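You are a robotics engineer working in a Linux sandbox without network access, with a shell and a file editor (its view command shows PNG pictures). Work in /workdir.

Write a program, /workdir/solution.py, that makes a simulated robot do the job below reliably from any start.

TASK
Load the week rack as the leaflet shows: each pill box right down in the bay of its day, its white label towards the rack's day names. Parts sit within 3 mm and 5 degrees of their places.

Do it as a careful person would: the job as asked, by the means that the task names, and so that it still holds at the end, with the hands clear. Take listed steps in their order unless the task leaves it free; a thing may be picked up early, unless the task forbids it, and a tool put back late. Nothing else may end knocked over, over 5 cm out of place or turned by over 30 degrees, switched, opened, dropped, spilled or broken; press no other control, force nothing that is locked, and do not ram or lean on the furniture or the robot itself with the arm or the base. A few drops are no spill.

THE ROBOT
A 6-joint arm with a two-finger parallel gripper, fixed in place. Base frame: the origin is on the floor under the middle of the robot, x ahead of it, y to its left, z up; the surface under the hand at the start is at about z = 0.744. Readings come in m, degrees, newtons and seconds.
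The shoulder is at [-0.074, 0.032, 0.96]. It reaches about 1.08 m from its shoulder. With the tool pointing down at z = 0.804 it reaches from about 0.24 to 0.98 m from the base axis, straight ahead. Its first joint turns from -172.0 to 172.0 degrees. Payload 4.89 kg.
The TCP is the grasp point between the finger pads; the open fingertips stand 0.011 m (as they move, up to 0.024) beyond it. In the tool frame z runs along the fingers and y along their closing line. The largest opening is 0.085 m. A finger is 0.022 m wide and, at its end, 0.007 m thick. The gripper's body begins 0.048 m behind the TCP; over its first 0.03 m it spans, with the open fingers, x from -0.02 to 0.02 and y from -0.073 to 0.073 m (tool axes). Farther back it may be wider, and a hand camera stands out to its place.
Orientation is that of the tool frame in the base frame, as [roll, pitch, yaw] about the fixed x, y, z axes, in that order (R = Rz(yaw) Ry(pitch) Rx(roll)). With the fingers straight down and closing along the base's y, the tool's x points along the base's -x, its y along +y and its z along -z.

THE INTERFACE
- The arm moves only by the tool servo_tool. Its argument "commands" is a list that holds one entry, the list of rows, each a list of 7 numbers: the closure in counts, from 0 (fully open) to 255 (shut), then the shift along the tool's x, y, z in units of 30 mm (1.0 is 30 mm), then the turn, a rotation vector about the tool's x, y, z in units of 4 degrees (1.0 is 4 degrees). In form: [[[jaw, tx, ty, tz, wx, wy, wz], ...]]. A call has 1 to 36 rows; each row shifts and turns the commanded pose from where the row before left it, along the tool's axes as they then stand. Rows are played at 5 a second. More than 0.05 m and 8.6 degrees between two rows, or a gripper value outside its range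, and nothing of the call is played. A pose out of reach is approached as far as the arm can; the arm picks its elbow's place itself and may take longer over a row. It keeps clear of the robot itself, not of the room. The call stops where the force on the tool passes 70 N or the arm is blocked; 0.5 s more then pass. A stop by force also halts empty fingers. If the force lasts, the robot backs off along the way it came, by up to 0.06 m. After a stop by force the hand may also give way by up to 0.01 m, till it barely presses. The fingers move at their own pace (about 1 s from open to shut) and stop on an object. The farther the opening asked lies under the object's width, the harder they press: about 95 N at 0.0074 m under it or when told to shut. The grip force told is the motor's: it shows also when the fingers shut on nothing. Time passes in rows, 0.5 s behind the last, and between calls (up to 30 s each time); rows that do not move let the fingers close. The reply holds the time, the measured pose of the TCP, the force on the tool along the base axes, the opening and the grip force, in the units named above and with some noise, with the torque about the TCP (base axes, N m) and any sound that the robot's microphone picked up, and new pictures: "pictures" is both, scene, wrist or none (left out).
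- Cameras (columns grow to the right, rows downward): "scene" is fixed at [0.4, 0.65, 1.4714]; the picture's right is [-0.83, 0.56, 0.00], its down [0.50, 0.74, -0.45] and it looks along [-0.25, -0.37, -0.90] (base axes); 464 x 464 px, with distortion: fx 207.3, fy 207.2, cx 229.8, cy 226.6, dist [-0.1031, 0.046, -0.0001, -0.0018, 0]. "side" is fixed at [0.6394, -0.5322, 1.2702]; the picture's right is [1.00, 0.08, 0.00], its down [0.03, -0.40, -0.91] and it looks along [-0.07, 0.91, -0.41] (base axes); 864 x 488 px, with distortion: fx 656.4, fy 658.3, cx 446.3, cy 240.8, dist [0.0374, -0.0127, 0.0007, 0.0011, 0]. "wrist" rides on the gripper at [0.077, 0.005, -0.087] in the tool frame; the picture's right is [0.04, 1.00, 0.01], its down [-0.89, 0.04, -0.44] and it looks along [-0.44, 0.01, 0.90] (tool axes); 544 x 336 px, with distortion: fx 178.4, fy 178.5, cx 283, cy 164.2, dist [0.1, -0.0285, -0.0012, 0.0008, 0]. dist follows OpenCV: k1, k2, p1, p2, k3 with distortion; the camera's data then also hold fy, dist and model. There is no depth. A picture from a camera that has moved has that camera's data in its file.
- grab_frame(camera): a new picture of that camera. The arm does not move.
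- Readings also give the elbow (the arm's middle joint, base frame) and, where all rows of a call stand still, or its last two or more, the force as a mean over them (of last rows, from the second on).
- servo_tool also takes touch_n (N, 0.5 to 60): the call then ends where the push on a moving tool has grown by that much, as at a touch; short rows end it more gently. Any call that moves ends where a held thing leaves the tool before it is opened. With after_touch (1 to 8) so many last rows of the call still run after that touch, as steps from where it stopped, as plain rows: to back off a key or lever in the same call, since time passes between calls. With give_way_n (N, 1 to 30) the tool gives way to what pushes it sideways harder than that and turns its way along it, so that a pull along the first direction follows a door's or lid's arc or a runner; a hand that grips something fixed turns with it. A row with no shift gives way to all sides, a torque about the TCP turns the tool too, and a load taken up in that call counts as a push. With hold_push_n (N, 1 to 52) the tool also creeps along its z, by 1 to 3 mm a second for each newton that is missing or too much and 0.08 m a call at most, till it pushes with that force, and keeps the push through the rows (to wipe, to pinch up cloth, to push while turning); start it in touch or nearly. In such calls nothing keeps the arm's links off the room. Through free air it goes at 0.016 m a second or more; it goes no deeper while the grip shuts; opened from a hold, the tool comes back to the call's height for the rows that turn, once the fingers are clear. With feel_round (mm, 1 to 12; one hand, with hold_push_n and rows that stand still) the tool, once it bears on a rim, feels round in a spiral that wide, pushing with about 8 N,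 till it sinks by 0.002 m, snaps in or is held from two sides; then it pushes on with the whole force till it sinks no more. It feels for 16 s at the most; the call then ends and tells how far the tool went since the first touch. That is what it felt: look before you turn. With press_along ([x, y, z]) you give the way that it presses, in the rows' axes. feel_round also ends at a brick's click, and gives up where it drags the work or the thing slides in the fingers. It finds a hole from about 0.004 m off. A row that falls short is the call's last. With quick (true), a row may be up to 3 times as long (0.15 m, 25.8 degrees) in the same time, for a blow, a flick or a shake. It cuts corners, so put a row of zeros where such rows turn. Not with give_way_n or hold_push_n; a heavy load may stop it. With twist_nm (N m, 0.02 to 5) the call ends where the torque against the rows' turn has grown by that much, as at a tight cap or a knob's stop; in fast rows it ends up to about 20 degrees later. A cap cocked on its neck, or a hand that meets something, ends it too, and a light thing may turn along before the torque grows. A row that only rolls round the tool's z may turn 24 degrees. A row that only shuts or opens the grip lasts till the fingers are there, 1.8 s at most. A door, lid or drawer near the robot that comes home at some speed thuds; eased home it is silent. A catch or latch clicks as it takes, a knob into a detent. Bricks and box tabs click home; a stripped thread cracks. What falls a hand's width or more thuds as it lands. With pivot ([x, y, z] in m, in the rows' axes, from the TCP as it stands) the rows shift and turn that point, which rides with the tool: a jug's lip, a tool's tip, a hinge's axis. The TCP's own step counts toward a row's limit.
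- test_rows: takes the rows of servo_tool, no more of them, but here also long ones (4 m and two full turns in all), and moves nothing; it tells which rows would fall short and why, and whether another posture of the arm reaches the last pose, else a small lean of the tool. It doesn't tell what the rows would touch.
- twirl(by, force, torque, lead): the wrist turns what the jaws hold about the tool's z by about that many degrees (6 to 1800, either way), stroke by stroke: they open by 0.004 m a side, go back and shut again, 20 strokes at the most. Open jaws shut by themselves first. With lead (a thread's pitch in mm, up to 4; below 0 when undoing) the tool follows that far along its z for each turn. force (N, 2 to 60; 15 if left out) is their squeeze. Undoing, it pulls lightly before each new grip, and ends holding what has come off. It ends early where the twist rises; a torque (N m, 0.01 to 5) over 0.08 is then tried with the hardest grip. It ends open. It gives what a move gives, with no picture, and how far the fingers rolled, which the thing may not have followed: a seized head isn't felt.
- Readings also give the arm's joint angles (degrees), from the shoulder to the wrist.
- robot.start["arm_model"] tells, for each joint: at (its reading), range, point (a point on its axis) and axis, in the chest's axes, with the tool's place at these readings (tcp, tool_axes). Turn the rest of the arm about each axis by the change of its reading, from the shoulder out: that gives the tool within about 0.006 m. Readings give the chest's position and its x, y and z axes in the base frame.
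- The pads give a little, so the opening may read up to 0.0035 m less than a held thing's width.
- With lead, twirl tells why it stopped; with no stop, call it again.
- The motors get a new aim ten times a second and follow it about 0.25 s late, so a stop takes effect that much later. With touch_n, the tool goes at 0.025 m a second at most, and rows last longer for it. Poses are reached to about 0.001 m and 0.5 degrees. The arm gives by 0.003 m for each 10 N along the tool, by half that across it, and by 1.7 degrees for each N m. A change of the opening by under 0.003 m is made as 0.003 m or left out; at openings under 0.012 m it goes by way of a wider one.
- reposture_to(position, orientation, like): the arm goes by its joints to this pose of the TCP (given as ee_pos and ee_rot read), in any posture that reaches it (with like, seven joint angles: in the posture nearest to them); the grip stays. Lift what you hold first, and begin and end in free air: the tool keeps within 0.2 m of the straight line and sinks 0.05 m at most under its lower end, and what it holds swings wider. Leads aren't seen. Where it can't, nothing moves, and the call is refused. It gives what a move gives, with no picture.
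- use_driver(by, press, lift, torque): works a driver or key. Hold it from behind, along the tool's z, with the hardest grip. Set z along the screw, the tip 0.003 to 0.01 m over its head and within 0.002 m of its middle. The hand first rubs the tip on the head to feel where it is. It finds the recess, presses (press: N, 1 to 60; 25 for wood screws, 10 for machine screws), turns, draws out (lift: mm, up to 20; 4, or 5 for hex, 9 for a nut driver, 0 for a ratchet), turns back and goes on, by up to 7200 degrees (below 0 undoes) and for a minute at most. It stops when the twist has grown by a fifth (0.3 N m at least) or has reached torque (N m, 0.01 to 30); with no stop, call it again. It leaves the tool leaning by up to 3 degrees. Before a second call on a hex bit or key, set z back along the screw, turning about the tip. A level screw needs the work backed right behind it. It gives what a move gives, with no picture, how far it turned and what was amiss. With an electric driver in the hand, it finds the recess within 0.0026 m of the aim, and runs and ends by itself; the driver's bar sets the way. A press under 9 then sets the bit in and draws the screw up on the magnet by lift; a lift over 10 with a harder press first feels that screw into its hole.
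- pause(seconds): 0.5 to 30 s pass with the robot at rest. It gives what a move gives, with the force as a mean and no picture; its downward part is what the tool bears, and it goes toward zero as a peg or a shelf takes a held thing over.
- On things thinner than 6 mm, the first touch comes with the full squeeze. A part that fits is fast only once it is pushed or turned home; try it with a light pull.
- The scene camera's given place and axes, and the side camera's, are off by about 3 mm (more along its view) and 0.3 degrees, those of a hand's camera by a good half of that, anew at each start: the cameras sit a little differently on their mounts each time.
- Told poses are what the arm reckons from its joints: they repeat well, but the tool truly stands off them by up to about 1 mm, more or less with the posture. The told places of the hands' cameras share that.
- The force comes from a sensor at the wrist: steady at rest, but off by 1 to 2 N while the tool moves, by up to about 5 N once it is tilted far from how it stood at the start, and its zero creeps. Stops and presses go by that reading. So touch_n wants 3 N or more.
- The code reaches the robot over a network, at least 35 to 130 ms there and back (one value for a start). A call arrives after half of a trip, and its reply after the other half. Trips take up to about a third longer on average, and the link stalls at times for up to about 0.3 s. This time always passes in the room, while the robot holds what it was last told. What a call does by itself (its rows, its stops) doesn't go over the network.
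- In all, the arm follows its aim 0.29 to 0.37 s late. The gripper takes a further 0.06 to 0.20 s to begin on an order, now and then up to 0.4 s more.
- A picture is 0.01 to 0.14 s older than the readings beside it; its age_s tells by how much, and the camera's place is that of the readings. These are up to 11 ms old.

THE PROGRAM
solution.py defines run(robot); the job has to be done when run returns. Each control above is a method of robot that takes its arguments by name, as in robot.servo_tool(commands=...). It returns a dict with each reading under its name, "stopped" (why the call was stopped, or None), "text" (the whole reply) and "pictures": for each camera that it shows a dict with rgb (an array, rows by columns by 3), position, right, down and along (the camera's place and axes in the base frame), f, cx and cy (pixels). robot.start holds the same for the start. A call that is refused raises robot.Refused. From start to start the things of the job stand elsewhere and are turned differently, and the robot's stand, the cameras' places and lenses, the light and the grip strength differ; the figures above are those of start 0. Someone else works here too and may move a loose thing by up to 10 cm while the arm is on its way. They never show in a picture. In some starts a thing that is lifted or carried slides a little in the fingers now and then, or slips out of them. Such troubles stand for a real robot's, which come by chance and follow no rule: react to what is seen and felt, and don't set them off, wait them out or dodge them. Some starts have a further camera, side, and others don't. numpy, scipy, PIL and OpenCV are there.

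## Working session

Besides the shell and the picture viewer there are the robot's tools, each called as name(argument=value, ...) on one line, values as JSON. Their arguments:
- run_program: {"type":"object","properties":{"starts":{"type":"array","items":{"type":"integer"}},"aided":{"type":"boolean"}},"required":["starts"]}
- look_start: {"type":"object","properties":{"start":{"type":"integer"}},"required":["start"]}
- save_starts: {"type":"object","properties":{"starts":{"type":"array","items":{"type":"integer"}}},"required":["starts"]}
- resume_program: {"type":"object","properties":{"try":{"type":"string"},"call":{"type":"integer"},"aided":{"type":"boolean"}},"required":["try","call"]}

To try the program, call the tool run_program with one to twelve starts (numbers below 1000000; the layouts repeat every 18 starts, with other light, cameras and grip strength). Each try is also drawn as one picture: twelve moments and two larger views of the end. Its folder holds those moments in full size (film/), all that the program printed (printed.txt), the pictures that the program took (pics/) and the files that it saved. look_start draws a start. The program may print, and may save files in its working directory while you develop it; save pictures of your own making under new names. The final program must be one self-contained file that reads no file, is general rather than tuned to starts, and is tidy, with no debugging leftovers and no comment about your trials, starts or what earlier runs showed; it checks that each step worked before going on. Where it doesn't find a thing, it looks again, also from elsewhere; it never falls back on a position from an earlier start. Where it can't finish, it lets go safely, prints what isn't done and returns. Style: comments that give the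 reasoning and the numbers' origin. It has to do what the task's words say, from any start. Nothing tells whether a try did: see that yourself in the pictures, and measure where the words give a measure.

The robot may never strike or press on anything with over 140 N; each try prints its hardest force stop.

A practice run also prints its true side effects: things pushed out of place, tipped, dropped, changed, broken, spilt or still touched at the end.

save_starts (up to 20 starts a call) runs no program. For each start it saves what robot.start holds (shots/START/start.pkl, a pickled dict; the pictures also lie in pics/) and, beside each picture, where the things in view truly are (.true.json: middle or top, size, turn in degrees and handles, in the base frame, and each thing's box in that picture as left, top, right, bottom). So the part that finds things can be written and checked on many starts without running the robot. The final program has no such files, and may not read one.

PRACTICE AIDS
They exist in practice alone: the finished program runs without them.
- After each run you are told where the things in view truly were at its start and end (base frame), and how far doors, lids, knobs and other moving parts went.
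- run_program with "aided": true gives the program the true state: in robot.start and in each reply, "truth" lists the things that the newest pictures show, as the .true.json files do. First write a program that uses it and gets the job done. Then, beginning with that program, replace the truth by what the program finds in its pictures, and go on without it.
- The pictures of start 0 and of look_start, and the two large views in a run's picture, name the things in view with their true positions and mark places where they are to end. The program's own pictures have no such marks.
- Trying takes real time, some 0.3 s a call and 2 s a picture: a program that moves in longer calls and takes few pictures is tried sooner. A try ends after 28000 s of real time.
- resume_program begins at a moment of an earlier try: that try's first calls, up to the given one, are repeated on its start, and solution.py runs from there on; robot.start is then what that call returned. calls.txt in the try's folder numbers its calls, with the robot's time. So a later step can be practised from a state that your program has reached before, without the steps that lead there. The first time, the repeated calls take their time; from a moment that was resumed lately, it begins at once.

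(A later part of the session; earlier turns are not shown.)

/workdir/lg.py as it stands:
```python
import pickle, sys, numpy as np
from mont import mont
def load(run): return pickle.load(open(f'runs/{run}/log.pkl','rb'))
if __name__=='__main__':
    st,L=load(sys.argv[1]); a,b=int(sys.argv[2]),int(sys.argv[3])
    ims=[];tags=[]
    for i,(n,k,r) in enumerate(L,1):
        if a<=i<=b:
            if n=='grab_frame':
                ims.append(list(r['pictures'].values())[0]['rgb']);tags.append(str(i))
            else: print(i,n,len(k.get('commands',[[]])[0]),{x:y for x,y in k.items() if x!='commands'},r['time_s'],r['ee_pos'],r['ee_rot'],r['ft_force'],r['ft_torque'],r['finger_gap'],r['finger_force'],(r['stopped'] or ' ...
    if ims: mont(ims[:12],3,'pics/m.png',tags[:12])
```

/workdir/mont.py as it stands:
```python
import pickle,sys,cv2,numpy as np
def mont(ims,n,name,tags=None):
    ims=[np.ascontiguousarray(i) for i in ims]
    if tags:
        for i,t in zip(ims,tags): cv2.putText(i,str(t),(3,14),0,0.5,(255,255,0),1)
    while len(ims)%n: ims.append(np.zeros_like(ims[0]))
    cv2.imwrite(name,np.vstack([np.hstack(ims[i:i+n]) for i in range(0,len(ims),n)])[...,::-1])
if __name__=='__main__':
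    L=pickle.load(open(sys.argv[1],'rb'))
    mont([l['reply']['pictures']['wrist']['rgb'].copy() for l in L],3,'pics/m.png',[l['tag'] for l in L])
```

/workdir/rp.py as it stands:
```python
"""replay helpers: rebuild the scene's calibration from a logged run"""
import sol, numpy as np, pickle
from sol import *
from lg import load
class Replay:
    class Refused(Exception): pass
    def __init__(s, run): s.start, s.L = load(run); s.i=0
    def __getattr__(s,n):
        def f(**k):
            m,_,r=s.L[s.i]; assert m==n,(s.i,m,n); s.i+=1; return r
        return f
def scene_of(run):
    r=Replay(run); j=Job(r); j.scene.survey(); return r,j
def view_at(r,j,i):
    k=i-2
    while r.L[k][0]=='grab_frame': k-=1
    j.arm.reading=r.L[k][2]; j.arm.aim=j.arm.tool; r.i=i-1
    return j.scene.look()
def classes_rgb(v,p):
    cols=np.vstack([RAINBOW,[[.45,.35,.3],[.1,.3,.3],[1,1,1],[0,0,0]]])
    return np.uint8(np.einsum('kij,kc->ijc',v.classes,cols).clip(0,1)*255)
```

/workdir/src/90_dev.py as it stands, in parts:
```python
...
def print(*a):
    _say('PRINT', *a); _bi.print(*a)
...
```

```bash
cd /workdir && for f in runs/011_*/probe.txt; do echo $f; cut -c1-400 $f; done
```

```text
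runs/011_start12/probe.txt
every row is in reach
0.54 1.124 .....................BBBB
0.6 1.124 .......................BB
0.66 1.124 .......................BB
0.4 0.95 B....................BBBB
0.5 0.95 .......................BB
0.45 0.8 .......................BB
0.6 0.8 .......................BB
0.85 0.8 .......................BB
would fall short: row 7, 8, 9 (row 7: the arm would meet the robot's body; short by 0.099 m and 19.0 degrees; no clear posture reaches the last pose from here)
runs/011_start13/probe.txt
every row is in reach
0.54 1.124 .....................BBBB
0.6 1.124 .......................BB
0.66 1.124 .......................BB
0.4 0.95 B....................BBBB
0.5 0.95 .......................BB
0.45 0.8 .......................BB
0.6 0.8 .......................BB
0.85 0.8 .......................BB
would fall short: row 7, 8, 9 (row 7: the arm would meet the robot's body; short by 0.049 m and 7.0 degrees; no clear posture reaches the last pose from here)
runs/011_start15/probe.txt
every row is in reach
0.54 1.124 .....................BBBB
0.6 1.124 .......................BB
0.66 1.124 .......................BB
0.4 0.95 B....................BBBB
0.5 0.95 .......................BB
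0.45 0.8 .......................BB
0.6 0.8 .......................BB
0.85 0.8 .......................BB
would fall short: row 7, 8, 9 (row 7: the arm would meet the robot's body; short by 0.095 m and 18.0 degrees; no clear posture reaches the last pose from here)
runs/011_start2/probe.txt
every row is in reach
0.54 1.124 .....................BBBB
0.6 1.124 .......................BB
0.66 1.124 .......................BB
0.4 0.95 B....................BBBB
0.5 0.95 .......................BB
0.45 0.8 .......................BB
0.6 0.8 .......................BB
0.85 0.8 .......................BB
would fall short: row 7, 8, 9 (row 7: the arm would meet the robot's body; short by 0.013 m and 1.0 degrees; no clear posture reaches the last pose from here)
runs/011_start7/probe.txt
every row is in reach
0.54 1.124 .....................BBBB
0.6 1.124 .......................BB
0.66 1.124 .......................BB
0.4 0.95 B....................BBBB
0.5 0.95 .......................BB
0.45 0.8 .......................BB
0.6 0.8 .......................BB
0.85 0.8 .......................BB
would fall short: row 6, 7, 8, 9 (row 6: the arm would meet the robot's body; short by 0.06 m and 17.0 degrees; no clear posture reaches the last pose from here)
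runs/011_start9/probe.txt
every row is in reach
0.54 1.124 .....................BBBB
0.6 1.124 .......................BB
0.66 1.124 .......................BB
0.4 0.95 B....................BBBB
0.5 0.95 .......................BB
0.45 0.8 .......................BB
0.6 0.8 .......................BB
0.85 0.8 .......................BB
would fall short: row 8, 9 (row 8: the arm would meet the robot's body; short by 0.192 m and 13.0 degrees; no clear posture reaches the last pose from here)
```

```bash
cd /workdir && grep -n -B42 "could not be put" runs/010_start5/dev.txt | cut -c1-230 | head -48; echo; grep -n -B40 "could not be put" runs/010_start12/dev.txt | cut -c1-230 | head -20
```

```text
78-[71] spot 6 -> ([0.7856 0.3658 0.7633]) (12, Found(<800.6 347.9 760.2|0.0 0.0 -88.5> ov0.82 ed1.00 lb0.00))
79-[71] refit 3 -> True (1, Found(<667.8 508.3 759.5|0.0 0.0 142.3> ov0.90 ed0.99 lb1.00))
80-[71] choose_grip 3 True -> (<667.8 508.3 783.3|180.0 0.0 142.3>, 0.0486, 0.0666) 
81-[75] choose_target 3 True -> (<553.4 621.1 793.0|-179.9 0.2 -20.9>, True) 
82-[77] measure_held 3 -> None ((1, Found(<553.4 620.9 846.8|0.3 -0.8 -20.7> ov0.92 ed0.96 lb0.87)), <0.1 0.0 23.4|-179.9 0.9 -0.2>)
83-[77] check_rack -> True (1, (<549.2 609.0 747.3|0.0 0.0 -20.9>, 0.9924, []))
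84-[77] choose_target 3 True -> (<554.0 621.0 792.6|179.9 0.9 -21.1>, True) 
85-[80] measure_held 3 -> None ((4, Found(<553.8 621.4 799.3|0.4 0.2 -20.4> ov0.92 ed0.85 lb0.87)), <0.1 0.0 23.1|-179.9 0.9 -0.2>)
86-[80] check_rack -> True (1, (<549.3 608.5 747.5|0.0 0.0 -20.9>, 0.9758, []))
87-[83] measure_held 3 -> None ((4, Found(<554.2 621.1 788.6|-0.1 0.1 -20.9> ov0.91 ed0.86 lb0.80)), <0.1 0.0 23.2|-179.9 0.9 -0.2>)
88-[83] enter_bay 3 -> True <0.2 0.6 19.3|0.0 -0.1 -0.2>
89-[84] STOP {'touch_n': 20.0} stopped in row 6: touch [0.5544, 0.6212, 0.8068] [-1.2, -1.3, 1.7] 0.049 36.8 []
90-[84] push_home 3 -> False <0.0 0.8 14.2|0.1 -0.2 -0.2>
91-[86] pressing 3 -> <553.9 620.5 822.3|180.0 0.0 -21.2> 
92-[88] check_rack -> True (1, (<549.3 608.6 747.8|0.0 0.0 -20.9>, 0.9530, []))
93-[88] refit 3 -> True (1, Found(<554.5 620.9 783.7|0.0 -0.0 -20.5> ov0.91 ed0.92 lb1.00))
94-[88] pressing 3 -> <553.9 620.6 822.6|180.0 0.0 -20.7> 
95-[91] STOP {'touch_n': 20.0} stopped in row 15: touch [0.5536, 0.6205, 0.8376] [-0.7, -0.3, 1.7] 0.0 67.8 []
96-[94] choose_grip 4 True -> (<308.5 918.3 801.6|180.0 -24.0 135.1>, 0.0486, 0.0666) 
97-[97] refit 5 -> True (1, Found(<217.0 859.1 765.2|0.0 0.0 72.8> ov0.93 ed0.81 lb1.00))
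98-[97] refit 4 -> True (1, Found(<305.8 919.8 764.9|0.0 0.0 134.5> ov0.94 ed0.72 lb1.00))
99-[97] choose_grip 4 True -> (<308.8 916.7 801.8|-180.0 -24.0 134.5>, 0.0486, 0.0666) 
100-[101] choose_target 4 True -> (<578.0 611.2 807.0|-179.7 -24.0 -21.3>, True) 
101-[104] measure_held 4 -> None ((61, Found(<575.8 612.1 847.2|0.6 13.0 -21.7> ov0.97 ed0.80 lb0.90)), <-17.5 0.2 33.3|179.8 -37.0 0.6>)
102-[104] check_rack -> True (1, (<549.4 608.6 747.6|0.0 0.0 -20.8>, 0.9479, []))
103-[104] choose_target 4 True -> (<528.2 445.2 797.9|179.8 -37.0 -119.4>, False) 
104-[106] measure_held 4 -> None ((1, Found(<523.6 436.8 846.4|0.4 -5.7 -120.0> ov0.97 ed0.81 lb1.00)), <-15.3 0.2 35.3|179.7 -31.4 0.9>)
105-[106] choose_target 4 True -> (<445.3 471.2 799.0|179.8 -31.4 -164.1>, False) 
106-[108] measure_held 4 -> None ((1, Found(<436.1 468.5 849.2|-0.4 -7.6 -164.3> ov0.97 ed0.97 lb1.00)), <-10.6 0.1 35.3|179.8 -23.8 0.2>)
107-[108] choose_target 4 True -> (<577.8 611.5 806.1|-179.9 -23.8 -20.7>, True) 
108-[110] measure_held 4 -> None ((61, Found(<575.7 611.8 846.3|0.2 12.0 -21.5> ov0.97 ed0.83 lb0.85)), <-17.2 -0.0 33.7|179.5 -36.1 1.1>)
109-[110] check_rack -> True (1, (<549.5 608.9 747.8|0.0 0.0 -20.9>, 0.9082, []))
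110-[110] choose_target 4 True -> (<445.7 471.5 798.2|179.8 -36.1 -164.0>, False) 
111-[112] measure_held 4 -> None ((1, Found(<437.6 469.2 846.8|-0.0 -5.4 -165.0> ov0.97 ed0.81 lb1.00)), <-15.2 0.0 35.7|179.6 -31.1 1.0>)
112-[112] choose_target 4 True -> (<525.5 330.0 799.2|179.8 -31.1 -179.1>, False) 
113-[114] measure_held 4 -> None ((1, Found(<516.5 329.7 849.0|-0.2 -7.0 -179.1> ov0.97 ed0.97 lb1.00)), <-11.0 0.6 35.7|179.8 -23.9 0.2>)
114-[114] choose_target 4 True -> (<578.3 612.2 806.8|-179.9 -23.9 -20.8>, True) 
115-[116] measure_held 4 -> None ((61, Found(<575.9 613.8 846.4|0.3 14.5 -21.6> ov0.97 ed0.77 lb0.90)), <-18.4 -0.1 33.4|179.4 -38.4 1.0>)
116-[116] check_rack -> True (1, (<549.3 608.9 747.6|0.0 0.0 -20.8>, 0.9278, []))
117-[116] choose_target 4 True -> (<473.1 465.6 798.5|180.0 -38.5 -119.2>, False) 
118-[118] measure_held 4 -> None ((1, Found(<468.8 457.8 847.9|-0.1 -4.7 -120.3> ov0.97 ed0.81 lb1.00)), <-16.5 0.2 35.1|179.5 -34.0 1.2>)
119-[118] choose_target 4 True -> (<400.7 491.4 799.2|179.8 -34.0 -163.9>, False) 
120:[118] PRINT Friday's box: it could not be put where it was to go

70-[68] measure_held 2 -> None ((1, Found(<522.4 639.2 853.5|0.3 -1.5 -25.5> ov0.97 ed0.96 lb1.00)), <3.5 -0.2 21.4|-179.9 -6.7 179.9>)
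71-[68] check_rack -> True (1, (<544.2 615.1 754.0|0.0 0.0 -25.8>, 0.8590, []))
72-[68] choose_target 2 True -> (<523.3 639.8 797.7|-179.9 6.7 154.1>, True) 
73-[71] measure_held 2 -> None ((4, Found(<521.8 640.8 805.5|-0.1 0.1 -26.0> ov0.95 ed0.83 lb0.87)), <3.5 -0.2 21.6|-179.9 -6.7 179.9>)
74-[71] check_rack -> True (1, (<544.1 614.8 753.8|0.0 0.0 -26.1>, 0.8649, []))
75-[74] measure_held 2 -> None ((4, Found(<522.6 640.4 793.6|0.1 0.1 -26.0> ov0.96 ed0.91 lb0.93)), <3.4 -0.2 21.2|-179.9 -6.7 179.9>)
76-[74] enter_bay 2 -> True <-0.2 0.6 17.7|0.1 0.1 0.1>
77-[75] STOP {'touch_n': 20.0} stopped in row 11: touch [0.5238, 0.6397, 0.7973] [0.5, -0.6, -0.2] 0.049 20.1 []
78-[75] push_home 2 -> True <0.5 0.4 -0.0|0.2 -0.6 0.0>
79-[78] check_rack -> True (1, (<544.3 614.6 753.3|0.0 0.0 -26.3>, 0.7956, []))
80-[78] refit 4 -> False (13, Found(<440.1 747.9 767.5|0.0 0.0 118.9> ov0.26 ed0.93 lb0.30))
81-[78] spot 4 -> ([0.4571 0.7464 0.7698]) (12, Found(<445.4 764.9 765.0|0.0 0.0 -153.9> ov0.27 ed0.79 lb0.00))
82-[78] refit 2 -> True (1, Found(<523.2 640.0 777.0|0.0 -0.0 -26.8> ov0.89 ed0.74 lb0.90))
83-[78] seated 2 -> True <0.3 0.5 1.5|0.0 -0.0 -0.6>
84-[78] choose_grip 3 True -> (<455.8 888.0 808.6|180.0 24.0 -71.9>, 0.0491, 0.0671) 
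85-[80] refit 4 -> False (1, Found(<440.4 747.4 767.4|0.0 0.0 118.0> ov0.00 ed0.00 lb0.00))
86-[80] spot 4 -> () (0, None)
87-[80] refit 3 -> True (1, Found(<455.1 888.1 770.6|0.0 0.0 108.9> ov0.95 ed0.96 lb0.85))
88-[80] choose_grip 3 True -> (<456.5 884.0 810.7|180.0 24.0 -71.1>, 0.0491, 0.0671) 
89-[84] choose_target 3 True -> (<545.6 628.3 815.4|179.9 24.2 153.8>, True) 
```

```bash
cd /workdir && sed -n 89,112p runs/010_start12/dev.txt | cut -c1-200; cat t_held.py; python3 lg.py 010_start5 99 110
```

```text
[84] choose_target 3 True -> (<545.6 628.3 815.4|179.9 24.2 153.8>, True) 
[86] measure_held 3 -> None ((1, Found(<548.1 626.4 856.2|-0.0 1.1 -26.1> ov0.96 ed0.88 lb0.60)), <12.4 -0.2 37.0|-179.7 -25.3 179.6>)
[86] check_rack -> True (1, (<544.4 614.7 753.5|0.0 0.0 -26.0>, 0.8710, []))
[86] choose_target 3 True -> (<467.3 461.2 806.0|-179.8 25.4 -120.2>, False) 
[88] measure_held 3 -> None ((1, Found(<469.4 466.2 855.0|0.0 -0.6 60.1> ov0.86 ed0.75 lb0.55)), <11.5 -0.0 37.5|-179.7 -24.8 179.6>)
[88] choose_target 3 True -> (<545.4 628.8 814.5|-179.8 24.8 153.8>, True) 
[90] measure_held 3 -> None ((1, Found(<549.3 626.8 853.5|0.3 0.6 -25.8> ov0.96 ed0.86 lb0.55)), <12.2 -0.2 37.4|-179.4 -25.6 179.4>)
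[90] check_rack -> True (1, (<544.7 614.6 753.4|0.0 0.0 -26.2>, 0.8000, []))
[90] choose_target 3 True -> (<467.0 460.8 806.3|-179.6 25.6 -120.4>, False) 
[92] measure_held 3 -> None ((1, Found(<469.3 465.8 854.3|-0.3 -0.6 59.8> ov0.86 ed0.77 lb0.60)), <11.7 -0.3 37.8|-179.6 -24.8 179.5>)
[92] choose_target 3 True -> (<546.0 629.0 814.7|-179.8 24.8 153.4>, True) 
[94] measure_held 3 -> None ((1, Found(<549.9 627.4 853.7|0.1 0.8 -26.2> ov0.97 ed0.86 lb0.55)), <12.3 -0.3 37.3|-179.5 -25.5 179.4>)
[94] check_rack -> True (1, (<544.5 614.8 753.3|0.0 0.0 -26.2>, 0.8202, []))
[94] choose_target 3 True -> (<467.1 461.0 806.2|-179.7 25.5 -120.5>, False) 
[96] measure_held 3 -> None ((1, Found(<469.8 466.0 854.0|0.1 -0.6 60.1> ov0.86 ed0.78 lb0.60)), <11.8 -0.0 37.6|-179.6 -24.8 179.5>)
[96] choose_target 3 True -> (<545.8 628.8 814.4|-179.7 24.8 153.5>, True) 
[98] measure_held 3 -> None ((1, Found(<549.9 626.2 853.3|-0.1 0.7 -26.0> ov0.96 ed0.86 lb0.55)), <12.0 -0.1 37.4|-179.3 -25.6 179.3>)
[98] check_rack -> True (1, (<544.4 615.0 754.0|0.0 0.0 -26.1>, 0.8523, []))
[98] choose_target 3 True -> (<466.9 460.6 806.2|-179.6 25.6 -120.5>, False) 
[100] measure_held 3 -> None ((1, Found(<469.0 465.7 854.7|0.0 -0.4 59.7> ov0.87 ed0.75 lb0.50)), <11.7 -0.1 38.2|-179.5 -24.9 179.5>)
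[100] choose_target 3 True -> (<545.4 629.3 815.6|-179.7 24.9 153.5>, True) 
[100] PRINT Thursday's box: it could not be put where it was to go
[100] choose_target 3 -> (<467.0 460.5 806.8|-179.7 24.9 -120.4>, False) 
[102] STOP {'touch_n': 5.0} stopped in row 25: touch [0.4674, 0.461, 0.8063] [-0.4, -0.1, 1.1] 0.049 20.2 []
from rp import *
from mont import mont
import re,sys,glob,os
def parse(t):
    a,b=t.split('|'); return Pose(np.array(a.split(),float)/1000,Rotation.from_euler('xyz',np.array(b.split(),float),True).as_matrix())
def cases(run):
    r,j=scene_of(run); txt=open(f'runs/{run}/dev.txt').read()
    for m in re.finditer(r'\[(\d+)\] measure_held (\d) -> \w+ \(\((\d+), Found\(<(.*?)> (.*?)\)\), <(.*?)>\)',txt):
        i,d=int(m[1]),int(m[2]); v=view_at(r,j,i); h=parse(m[6]); h.half=j.scene.box_half
        yield i,d,v,j,h,m[5]
def show(v,sg,box,h=60,k=3.3):
    u=v.project(box.at); h=int(v.span(.04,box.at)); k=400/(2*h); o=np.int32(u)-h
    im=cv2.resize(cv2.getRectSubPix(np.uint8(v.rgb*255),(2*h,2*h),tuple(o+h-.5)),(400,400),interpolation=cv2.INTER_CUBIC)
    pts,e=sg.edges(box,.0015); P=v.project(box.outer(pts)); mis=e.misfit(box.outer(pts))
    for p,q,s,mi,f in zip(P,e.pixels,e.shown,mis,e.found):
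        a=tuple(np.int32((p-o+.5)*k)); b=tuple(np.int32((q-o+.5)*k))
        if s:
            cv2.circle(im,a,2,(0,255,0) if abs(mi)<.8 else (255,0,0) if f else (0,255,255),-1)
            if f and abs(mi)>=.8: cv2.line(im,a,b,(255,255,0),1)
    return im[30:330]
if __name__=='__main__':
    ims=[];tags=[]
    for run in sys.argv[1:]:
        n=0
        for i,d,v,j,h,t in cases(run):
            if float(t.split()[1][2:])<.8 and n<6:
                n+=1; ims.append(show(v,Sighting(v,d,j.scene.rack,None,[]),j.arm.tool@h)); tags.append(f'{run[9:]}:{i} {t}')
    mont(ims[:16],4,'pics/m.png',tags)
99 servo_tool 7 {'touch_n': 5.0} 201.4 [0.3084, 0.9164, 0.8021] [-179.7, -24.0, 134.6] [-1.1, 0.5, 0.4] [-0.12, -0.14, 0.0] 0.0673 0.1 
100 servo_tool 3 {} 203.3 [0.3084, 0.9164, 0.8022] [-179.7, -24.0, 134.1] [-0.7, 0.2, 1.0] [-0.1, -0.09, 0.01] 0.0482 43.5 
101 servo_tool 5 {} 205.1 [0.3084, 0.9161, 0.8217] [-179.7, -24.0, 134.1] [-1.3, 0.3, -0.3] [-0.05, -0.12, -0.04] 0.0482 43.5 
102 servo_tool 23 {} 210.5 [0.4462, 0.7592, 0.8835] [-179.1, 5.5, -120.3] [-0.3, 0.0, -0.6] [-0.01, -0.03, -0.02] 0.0482 43.3 
103 servo_tool 22 {} 215.7 [0.578, 0.611, 0.8847] [-179.4, -24.0, -21.6] [0.3, 0.6, -1.2] [-0.07, -0.02, -0.1] 0.0482 43.4 
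105 servo_tool 24 {} 222.0 [0.5281, 0.4447, 0.8838] [-179.8, -37.1, -119.4] [-0.8, -0.3, -0.2] [0.05, -0.05, 0.04] 0.0482 42.8 
107 servo_tool 13 {} 225.8 [0.4452, 0.4708, 0.8849] [179.7, -31.4, -164.0] [-1.2, -0.5, 0.9] [0.05, -0.16, 0.02] 0.0482 43.5 
109 servo_tool 31 {} 233.1 [0.5775, 0.611, 0.884] [-179.8, -24.1, -20.7] [0.7, 0.0, -2.0] [-0.02, -0.03, -0.06] 0.0482 43.3 
```

View /workdir/pics/m.png

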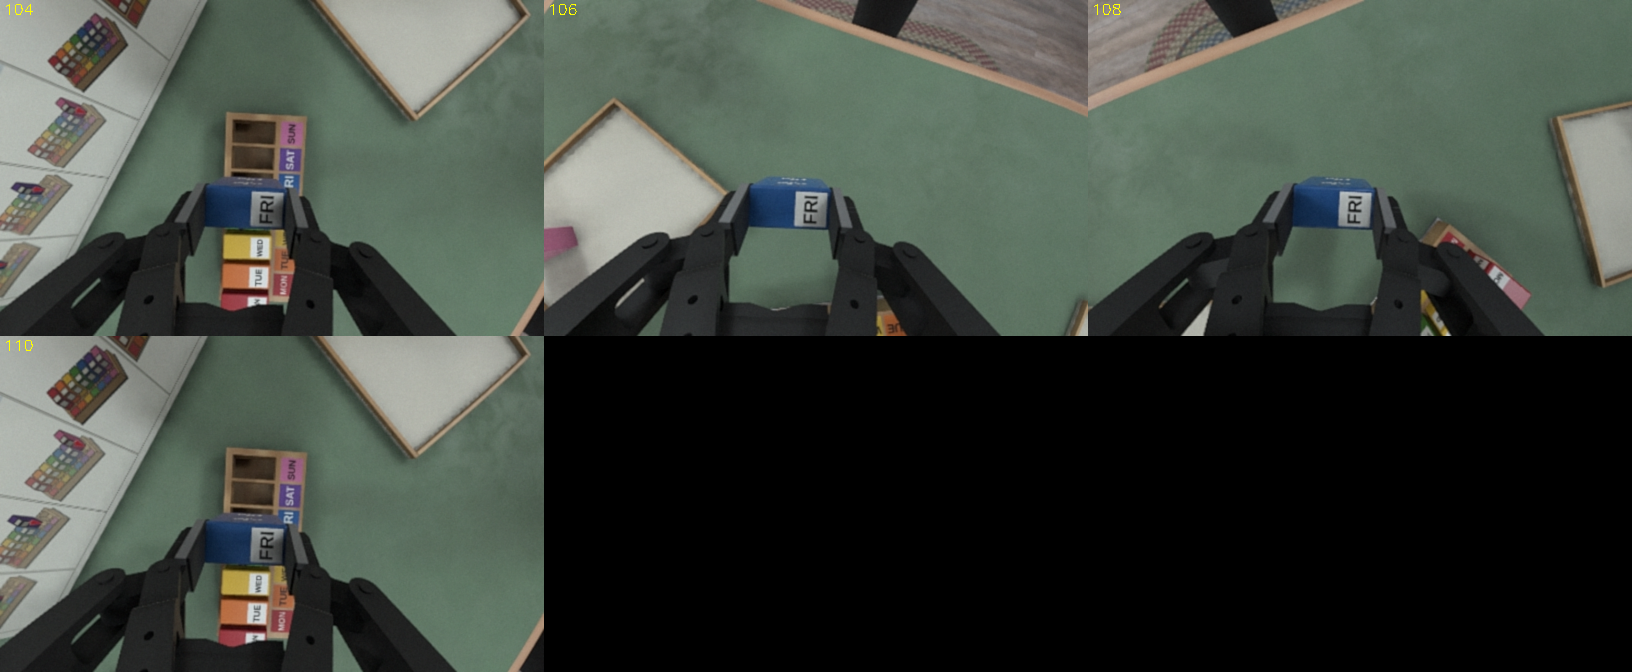

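```bash
cd /workdir && grep -n -B7 -A6 "PRINT" runs/010_start8/dev.txt | cut -c1-200 | head -120
```

```text
41-[50] check_rack -> True (1, (<451.1 632.9 746.3|0.0 0.0 8.8>, 0.9200, []))
42-[53] measure_held 1 -> None ((64, Found(<391.8 636.6 785.0|0.4 1.1 9.0> ov0.78 ed0.76 lb0.85)), <0.4 -0.1 26.2|-179.8 -0.4 0.3>)
43-[53] enter_bay 1 -> True <-0.6 0.2 16.9|0.1 -0.1 -0.0>
44-[54] push_home 1 -> False <0.7 0.4 -10.2|0.5 -0.4 0.1>
45-[56] pressing 1 -> <392.5 636.2 818.7|180.0 0.0 9.1> 
46-[58] check_rack -> True (1, (<451.4 633.0 746.2|0.0 0.0 8.8>, 0.8963, []))
47-[58] refit 1 -> False (13, Found(<393.3 635.7 765.4|0.0 0.0 -28.7> ov0.74 ed0.41 lb0.20))
48:[58] PRINT Tuesday's box: it does not show where it was
49-[62] check_rack -> True (1, (<450.9 632.7 745.7|0.0 0.0 9.0>, 0.7361, []))
50-[62] spot 1 -> ([0.3957 0.6452 0.7616]) (12, Found(<395.8 640.3 765.9|0.0 0.0 13.2> ov0.74 ed0.62 lb0.55))
51-[66] locate6 2 Found(<392.5 636.3 783.2|1.7 1.4 10.4> ov0.81 ed0.78 lb0.88)
52-[68] locate6 3 Found(<392.4 636.4 782.0|1.6 0.9 10.4> ov0.76 ed0.79 lb0.83)
53-[70] locate6 4 Found(<392.4 636.5 781.8|1.5 0.4 9.6> ov0.79 ed0.80 lb0.81)
54-[70] inspect 1 -> True (90, <392.4 636.5 781.8|0.0 0.0 9.6>)
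--
59-[75] STOP {'touch_n': 20.0} stopped in row 12: touch [0.3933, 0.6357, 0.8316] [-1.2, -0.9, 1.4] 0.0 30.5 []
60-[78] choose_grip 2 True -> (<189.3 880.7 792.6|-180.0 0.0 -96.6>, 0.0464, 0.0534) 
61-[80] refit 4 -> True (1, Found(<252.6 854.1 762.3|0.0 0.0 -132.8> ov0.89 ed0.91 lb0.75))
62-[80] refit 6 -> True (1, Found(<237.0 973.2 763.1|0.0 0.0 143.2> ov0.97 ed0.94 lb0.70))
63-[80] refit 2 -> True (1, Found(<190.3 874.6 762.4|0.0 0.0 77.2> ov0.93 ed0.91 lb0.65))
64-[80] choose_grip 2 True -> (<190.3 874.6 795.2|-180.0 0.0 -102.8>, 0.0464, 0.0584) 
65-[82] STOP {'touch_n': 5.0} stopped in row 6: touch [0.1902, 0.8746, 0.8048] [0.4, 0.0, 1.4] 0.0588 0.2 []
66:[82] PRINT Wednesday's box: the fingers did not get down to it
67-[86] check_rack -> False (4, (<291.8 1329.2 751.8|0.0 0.0 -13.4>, 0.1754, []))
68-[86] spot 2 -> () (12, Found(<189.5 874.1 762.1|0.0 0.0 78.3> ov0.90 ed1.00 lb1.00))
69-[86] choose_grip 2 True -> (<189.5 874.1 795.0|-180.0 0.0 -101.7>, 0.0464, 0.0584) 
70-[88] refit 4 -> True (1, Found(<255.4 853.3 762.2|0.0 0.0 -132.7> ov0.91 ed0.99 lb0.94))
71-[88] refit 6 -> False (13, Found(<237.3 974.2 761.8|0.0 0.0 143.2> ov0.97 ed1.00 lb0.00))
72-[88] spot 6 -> ([0.2354 0.9743 0.7616]) (12, Found(<237.2 974.0 762.0|0.0 0.0 143.3> ov0.97 ed1.00 lb0.00))
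--
100-[121] check_rack -> True (1, (<451.9 633.2 746.5|0.0 0.0 8.7>, 0.9370, []))
101-[124] measure_held 3 -> None ((64, Found(<451.0 645.9 787.2|0.0 4.8 8.4> ov0.68 ed0.74 lb0.69)), <-1.2 0.2 26.2|-179.6 2.4 -0.1>)
102-[124] enter_bay 3 -> True <-0.2 0.1 15.5|0.3 0.2 0.1>
103-[125] push_home 3 -> False <2.5 0.1 -6.9|-0.3 -0.5 0.1>
104-[127] pressing 3 -> <450.0 645.3 819.0|180.0 0.0 9.0> 
105-[129] check_rack -> True (1, (<451.7 633.4 746.2|0.0 0.0 8.7>, 0.8403, []))
106-[129] refit 3 -> False (13, Found(<430.1 652.5 765.0|0.0 0.0 -51.3> ov0.77 ed0.50 lb0.10))
107:[129] PRINT Thursday's box: it does not show where it was
108-[133] check_rack -> True (1, (<451.3 633.0 745.5|0.0 0.0 8.9>, 0.6950, []))
109-[133] spot 3 -> ([0.4579 0.6598 0.7616]) (12, Found(<460.1 650.9 769.3|0.0 0.0 7.5> ov0.70 ed0.45 lb0.50))
110-[137] locate6 2 Found(<456.8 648.5 785.3|3.9 1.8 10.1> ov0.73 ed0.67 lb0.80)
111-[139] locate6 3 Found(<454.3 645.9 785.2|-0.3 8.0 8.9> ov0.69 ed0.71 lb0.87)
112-[141] locate6 4 Found(<453.5 646.0 784.7|-0.6 9.4 8.6> ov0.71 ed0.82 lb0.82)
113-[141] inspect 3 -> True (90, <453.5 646.0 784.7|-0.6 9.4 8.6>)
--
154-[192] pressing 5 -> <506.4 654.2 819.1|-180.0 0.0 -170.6> 
155-[195] STOP {'touch_n': 20.0} stopped in row 17: touch [0.507, 0.6542, 0.819] [-0.1, -1.8, 2.9] 0.0 27.7 []
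156-[197] choose_grip 6 True -> (<233.7 968.8 787.3|180.0 24.0 -126.8>, 0.0241, 0.0421) 
157-[199] refit 6 -> True (1, Found(<236.5 972.8 763.4|0.0 0.0 142.9> ov0.99 ed0.91 lb0.75))
158-[199] choose_grip 6 True -> (<233.2 968.4 787.6|-180.0 24.0 -127.1>, 0.0241, 0.0421) 
159-[203] choose_target 6 True -> (<178.7 725.1 783.7|-180.0 24.2 -104.9>, False) 
160-[204] STOP {} stopped in row 4: the held thing left the tool [0.2215, 0.9125, 0.8644] [-0.9, -1.9, -1.3] 0.0183 0.0 []
161:[204] PRINT Sunday's box: it slipped out of the fingers
162-[208] check_rack -> False (3, (<311.7 1338.5 743.7|0.0 0.0 -40.4>, 0.2013, []))
163-[208] spot 6 -> ([0.3032 0.9499 0.7616]) (12, Found(<305.1 944.8 770.0|0.0 0.0 63.2> ov0.65 ed0.31 lb0.10))
164-[212] locate6 2 Found(<306.3 957.4 746.7|-165.0 -84.4 -28.2> ov0.95 ed0.94 lb0.00)
165-[214] locate6 3 Found(<306.6 957.1 747.6|-31.8 -89.6 -162.7> ov0.86 ed0.87 lb0.40)
166-[216] locate6 4 Found(<306.7 957.1 747.6|-48.2 -89.0 -146.4> ov0.89 ed0.88 lb0.40)
167-[216] inspect 6 -> True (90, <306.7 957.1 747.6|-48.2 -90.0 -146.4>)
168-[216] choose_grip 6 True -> (<303.2 943.5 769.4|-180.0 18.0 -104.6>, 0.0556, 0.0736) 
169-[218] refit 6 -> True (1, Found(<307.0 956.9 747.4|-48.2 -90.0 -146.3> ov0.94 ed0.98 lb0.00))
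170-[218] choose_grip 6 True -> (<303.4 943.3 769.2|-180.0 18.0 -104.5>, 0.0556, 0.0736) 
171-[222] STOP {} stopped in row 5: the held thing left the tool [0.3031, 0.9431, 0.7897] [-0.2, -1.3, -1.2] 0.0501 0.1 []
172:[222] PRINT Sunday's box: it slipped out of the fingers
173-[226] check_rack -> False (7, (<303.8 1374.9 750.2|0.0 0.0 31.0>, 0.2236, []))
174-[226] spot 6 -> ([0.3055 0.9531 0.7616]) (12, Found(<304.9 955.1 770.1|0.0 0.0 101.8> ov0.55 ed0.31 lb0.10))
175-[230] locate6 2 Found(<307.1 960.4 748.0|-112.2 87.2 50.7> ov0.95 ed0.97 lb0.00)
176-[232] locate6 3 Found(<307.0 960.5 747.9|-48.1 -89.1 -148.4> ov0.93 ed0.93 lb0.50)
177-[234] locate6 4 Found(<307.1 960.4 747.6|-17.6 -88.2 -179.3> ov0.91 ed0.88 lb0.40)
178-[234] inspect 6 -> True (90, <307.1 960.4 747.6|-17.6 -90.0 -179.3>)
--
224-[289] seated 3 -> True <1.8 0.7 0.6|0.0 0.0 0.2>
225-[289] refit 4 -> True (1, Found(<478.5 649.2 769.0|0.0 0.0 8.3> ov0.79 ed0.90 lb1.00))
226-[289] seated 4 -> True <-0.1 -0.2 1.5|0.0 0.0 -0.4>
227-[289] refit 5 -> True (1, Found(<506.9 653.8 768.3|0.0 0.0 9.1> ov0.93 ed0.92 lb1.00))
228-[289] seated 5 -> True <0.0 0.1 0.8|0.0 0.0 0.5>
229-[289] refit 6 -> True (1, Found(<534.9 658.2 768.3|0.0 0.0 7.6> ov0.96 ed0.86 lb0.90))
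230-[289] seated 6 -> True <-0.4 0.2 0.8|0.0 0.0 -1.0>
231:[290] PRINT All seven boxes are right down in their bays.
232-[290] cpu 63
```

```bash
cd /workdir && python3 - <<'E'
from lg import load
st,L=load('010_start8')
for i in range(78,92):
    n,k,r=L[i-1]
    print(i,n,r.get('ee_pos'),r.get('ee_rot'),r.get('ft_force'),r.get('finger_gap'),[(t['name'][:3],t['centre'],t['yaw']) for t in r['truth'] if t['name'][:3] in('wed','fri')])
print(L[81][2]['text'])
E
python3 lg.py 010_start8 80 88 >/dev/null; sed -n 72,80p runs/010_start8/dev.txt
```

```text
78 servo_tool [0.3935, 0.6356, 0.828] [-179.9, 0.0, -162.3] [0.0, -0.7, -0.4] 0.0849 [('wed', [0.189, 0.874, 0.764], 78.0), ('fri', [0.252, 0.854, 0.764], -133.0)]
79 servo_tool [0.1892, 0.881, 0.823] [180.0, 0.1, -96.8] [0.4, -1.5, 0.2] 0.0849 [('wed', [0.189, 0.874, 0.764], 78.0), ('fri', [0.252, 0.854, 0.764], -133.0)]
80 grab_frame None None None None [('wed', [0.189, 0.874, 0.764], 78.0), ('fri', [0.252, 0.854, 0.764], -133.0)]
81 servo_tool [0.1913, 0.8745, 0.8223] [180.0, 0.1, -102.6] [-0.2, -1.0, -0.1] 0.0588 [('wed', [0.189, 0.874, 0.764], 78.0), ('fri', [0.252, 0.854, 0.764], -133.0)]
82 servo_tool [0.1902, 0.8746, 0.8048] [-179.8, 0.1, -102.6] [0.4, 0.0, 1.4] 0.0588 [('wed', [0.189, 0.874, 0.764], 78.0), ('fri', [0.252, 0.854, 0.764], -133.0)]
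83 servo_tool [0.1902, 0.8746, 0.8049] [-179.9, 0.1, -102.6] [0.0, -0.1, 0.0] 0.0681 [('wed', [0.189, 0.874, 0.764], 78.0), ('fri', [0.254, 0.853, 0.764], -132.0)]
84 servo_tool [0.1902, 0.8748, 0.8285] [-179.9, 0.1, -102.6] [-0.4, -1.0, 0.6] 0.0681 [('wed', [0.189, 0.874, 0.764], 78.0), ('fri', [0.254, 0.853, 0.764], -132.0)]
85 servo_tool [0.1954, 0.9048, 0.9644] [179.8, 9.1, -98.9] [-0.9, -1.7, -0.5] 0.0849 [('wed', [0.189, 0.874, 0.764], 78.0), ('fri', [0.254, 0.853, 0.764], -132.0)]
86 grab_frame None None None None [('wed', [0.189, 0.874, 0.764], 78.0), ('fri', [0.254, 0.853, 0.764], -132.0)]
87 servo_tool [0.1898, 0.8744, 0.8218] [179.6, 0.3, -101.7] [-0.5, -0.6, 0.5] 0.0849 [('wed', [0.189, 0.874, 0.764], 78.0), ('fri', [0.254, 0.853, 0.764], -132.0)]
88 grab_frame None None None None [('wed', [0.189, 0.874, 0.764], 78.0), ('fri', [0.254, 0.853, 0.764], -132.0)]
89 servo_tool [0.1897, 0.8746, 0.8219] [180.0, -0.3, -102.2] [-0.2, -1.2, 0.5] 0.054 [('wed', [0.189, 0.874, 0.764], 78.0), ('fri', [0.254, 0.853, 0.764], -132.0)]
90 servo_tool [0.1904, 0.8745, 0.786] [-179.9, 0.2, -102.2] [0.2, -0.5, 0.3] 0.054 [('wed', [0.189, 0.874, 0.764], 78.0), ('fri', [0.254, 0.853, 0.764], -132.0)]
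91 servo_tool [0.1905, 0.8745, 0.7862] [-179.9, 0.2, -102.2] [0.3, -0.4, 0.5] 0.0468 [('wed', [0.19, 0.874, 0.764], 78.0), ('fri', [0.254, 0.853, 0.764], -132.0)]
time_s: 183.5
ee_pos: [0.1902, 0.8746, 0.8048]
ee_rot: [-179.8, 0.1, -102.6]
ft_force: [0.4, 0.0, 1.4]
ft_torque: [0.02, 0.03, 0.02]
finger_gap: 0.0588
finger_force: 0.2
joint angles: [72.9, 66.7, 0.0, 35.3, 102.1, 90.2, -4.5]
elbow: [0.1679, 0.375, 1.128]
joints allow a turn about the tool's z of: [180.0, -170.0]
chest position: [0.0001, 0.0, 0.9601]
chest axes: [[1.0, 0.0, 0.0], [0.0, 1.0, 0.0], [0.0, 0.0, 1.0]]
stopped in row 6: the force on the tool changed by as much as was asked; the commanded pose now lies on the row's line, as far along as the tool got
[88] spot 6 -> ([0.2354 0.9743 0.7616]) (12, Found(<237.2 974.0 762.0|0.0 0.0 143.3> ov0.97 ed1.00 lb0.00))
[88] refit 2 -> True (1, Found(<190.3 874.4 763.1|0.0 0.0 77.8> ov0.93 ed0.93 lb0.80))
[88] choose_grip 2 True -> (<190.3 874.4 785.9|180.0 0.0 -102.2>, 0.0464, 0.0534) 
[92] choose_target 2 True -> (<421.6 639.9 789.4|-179.9 0.2 -171.0>, True) 
[94] measure_held 2 -> None ((1, Found(<420.5 639.2 838.0|0.1 0.2 9.2> ov0.94 ed0.85 lb0.90)), <1.0 -0.4 25.0|-179.5 -0.4 179.7>)
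[94] check_rack -> True (1, (<451.3 633.0 746.5|0.0 0.0 9.3>, 0.8056, []))
[94] choose_target 2 True -> (<421.6 641.2 792.4|-179.5 0.4 -171.0>, True) 
[97] measure_held 2 -> None ((4, Found(<420.2 640.7 797.3|-0.1 -0.2 9.2> ov0.94 ed0.79 lb0.95)), <1.0 -0.4 24.7|-179.5 -0.4 179.7>)
[97] check_rack -> True (1, (<451.1 632.1 745.8|0.0 0.0 9.1>, 0.7558, []))
```

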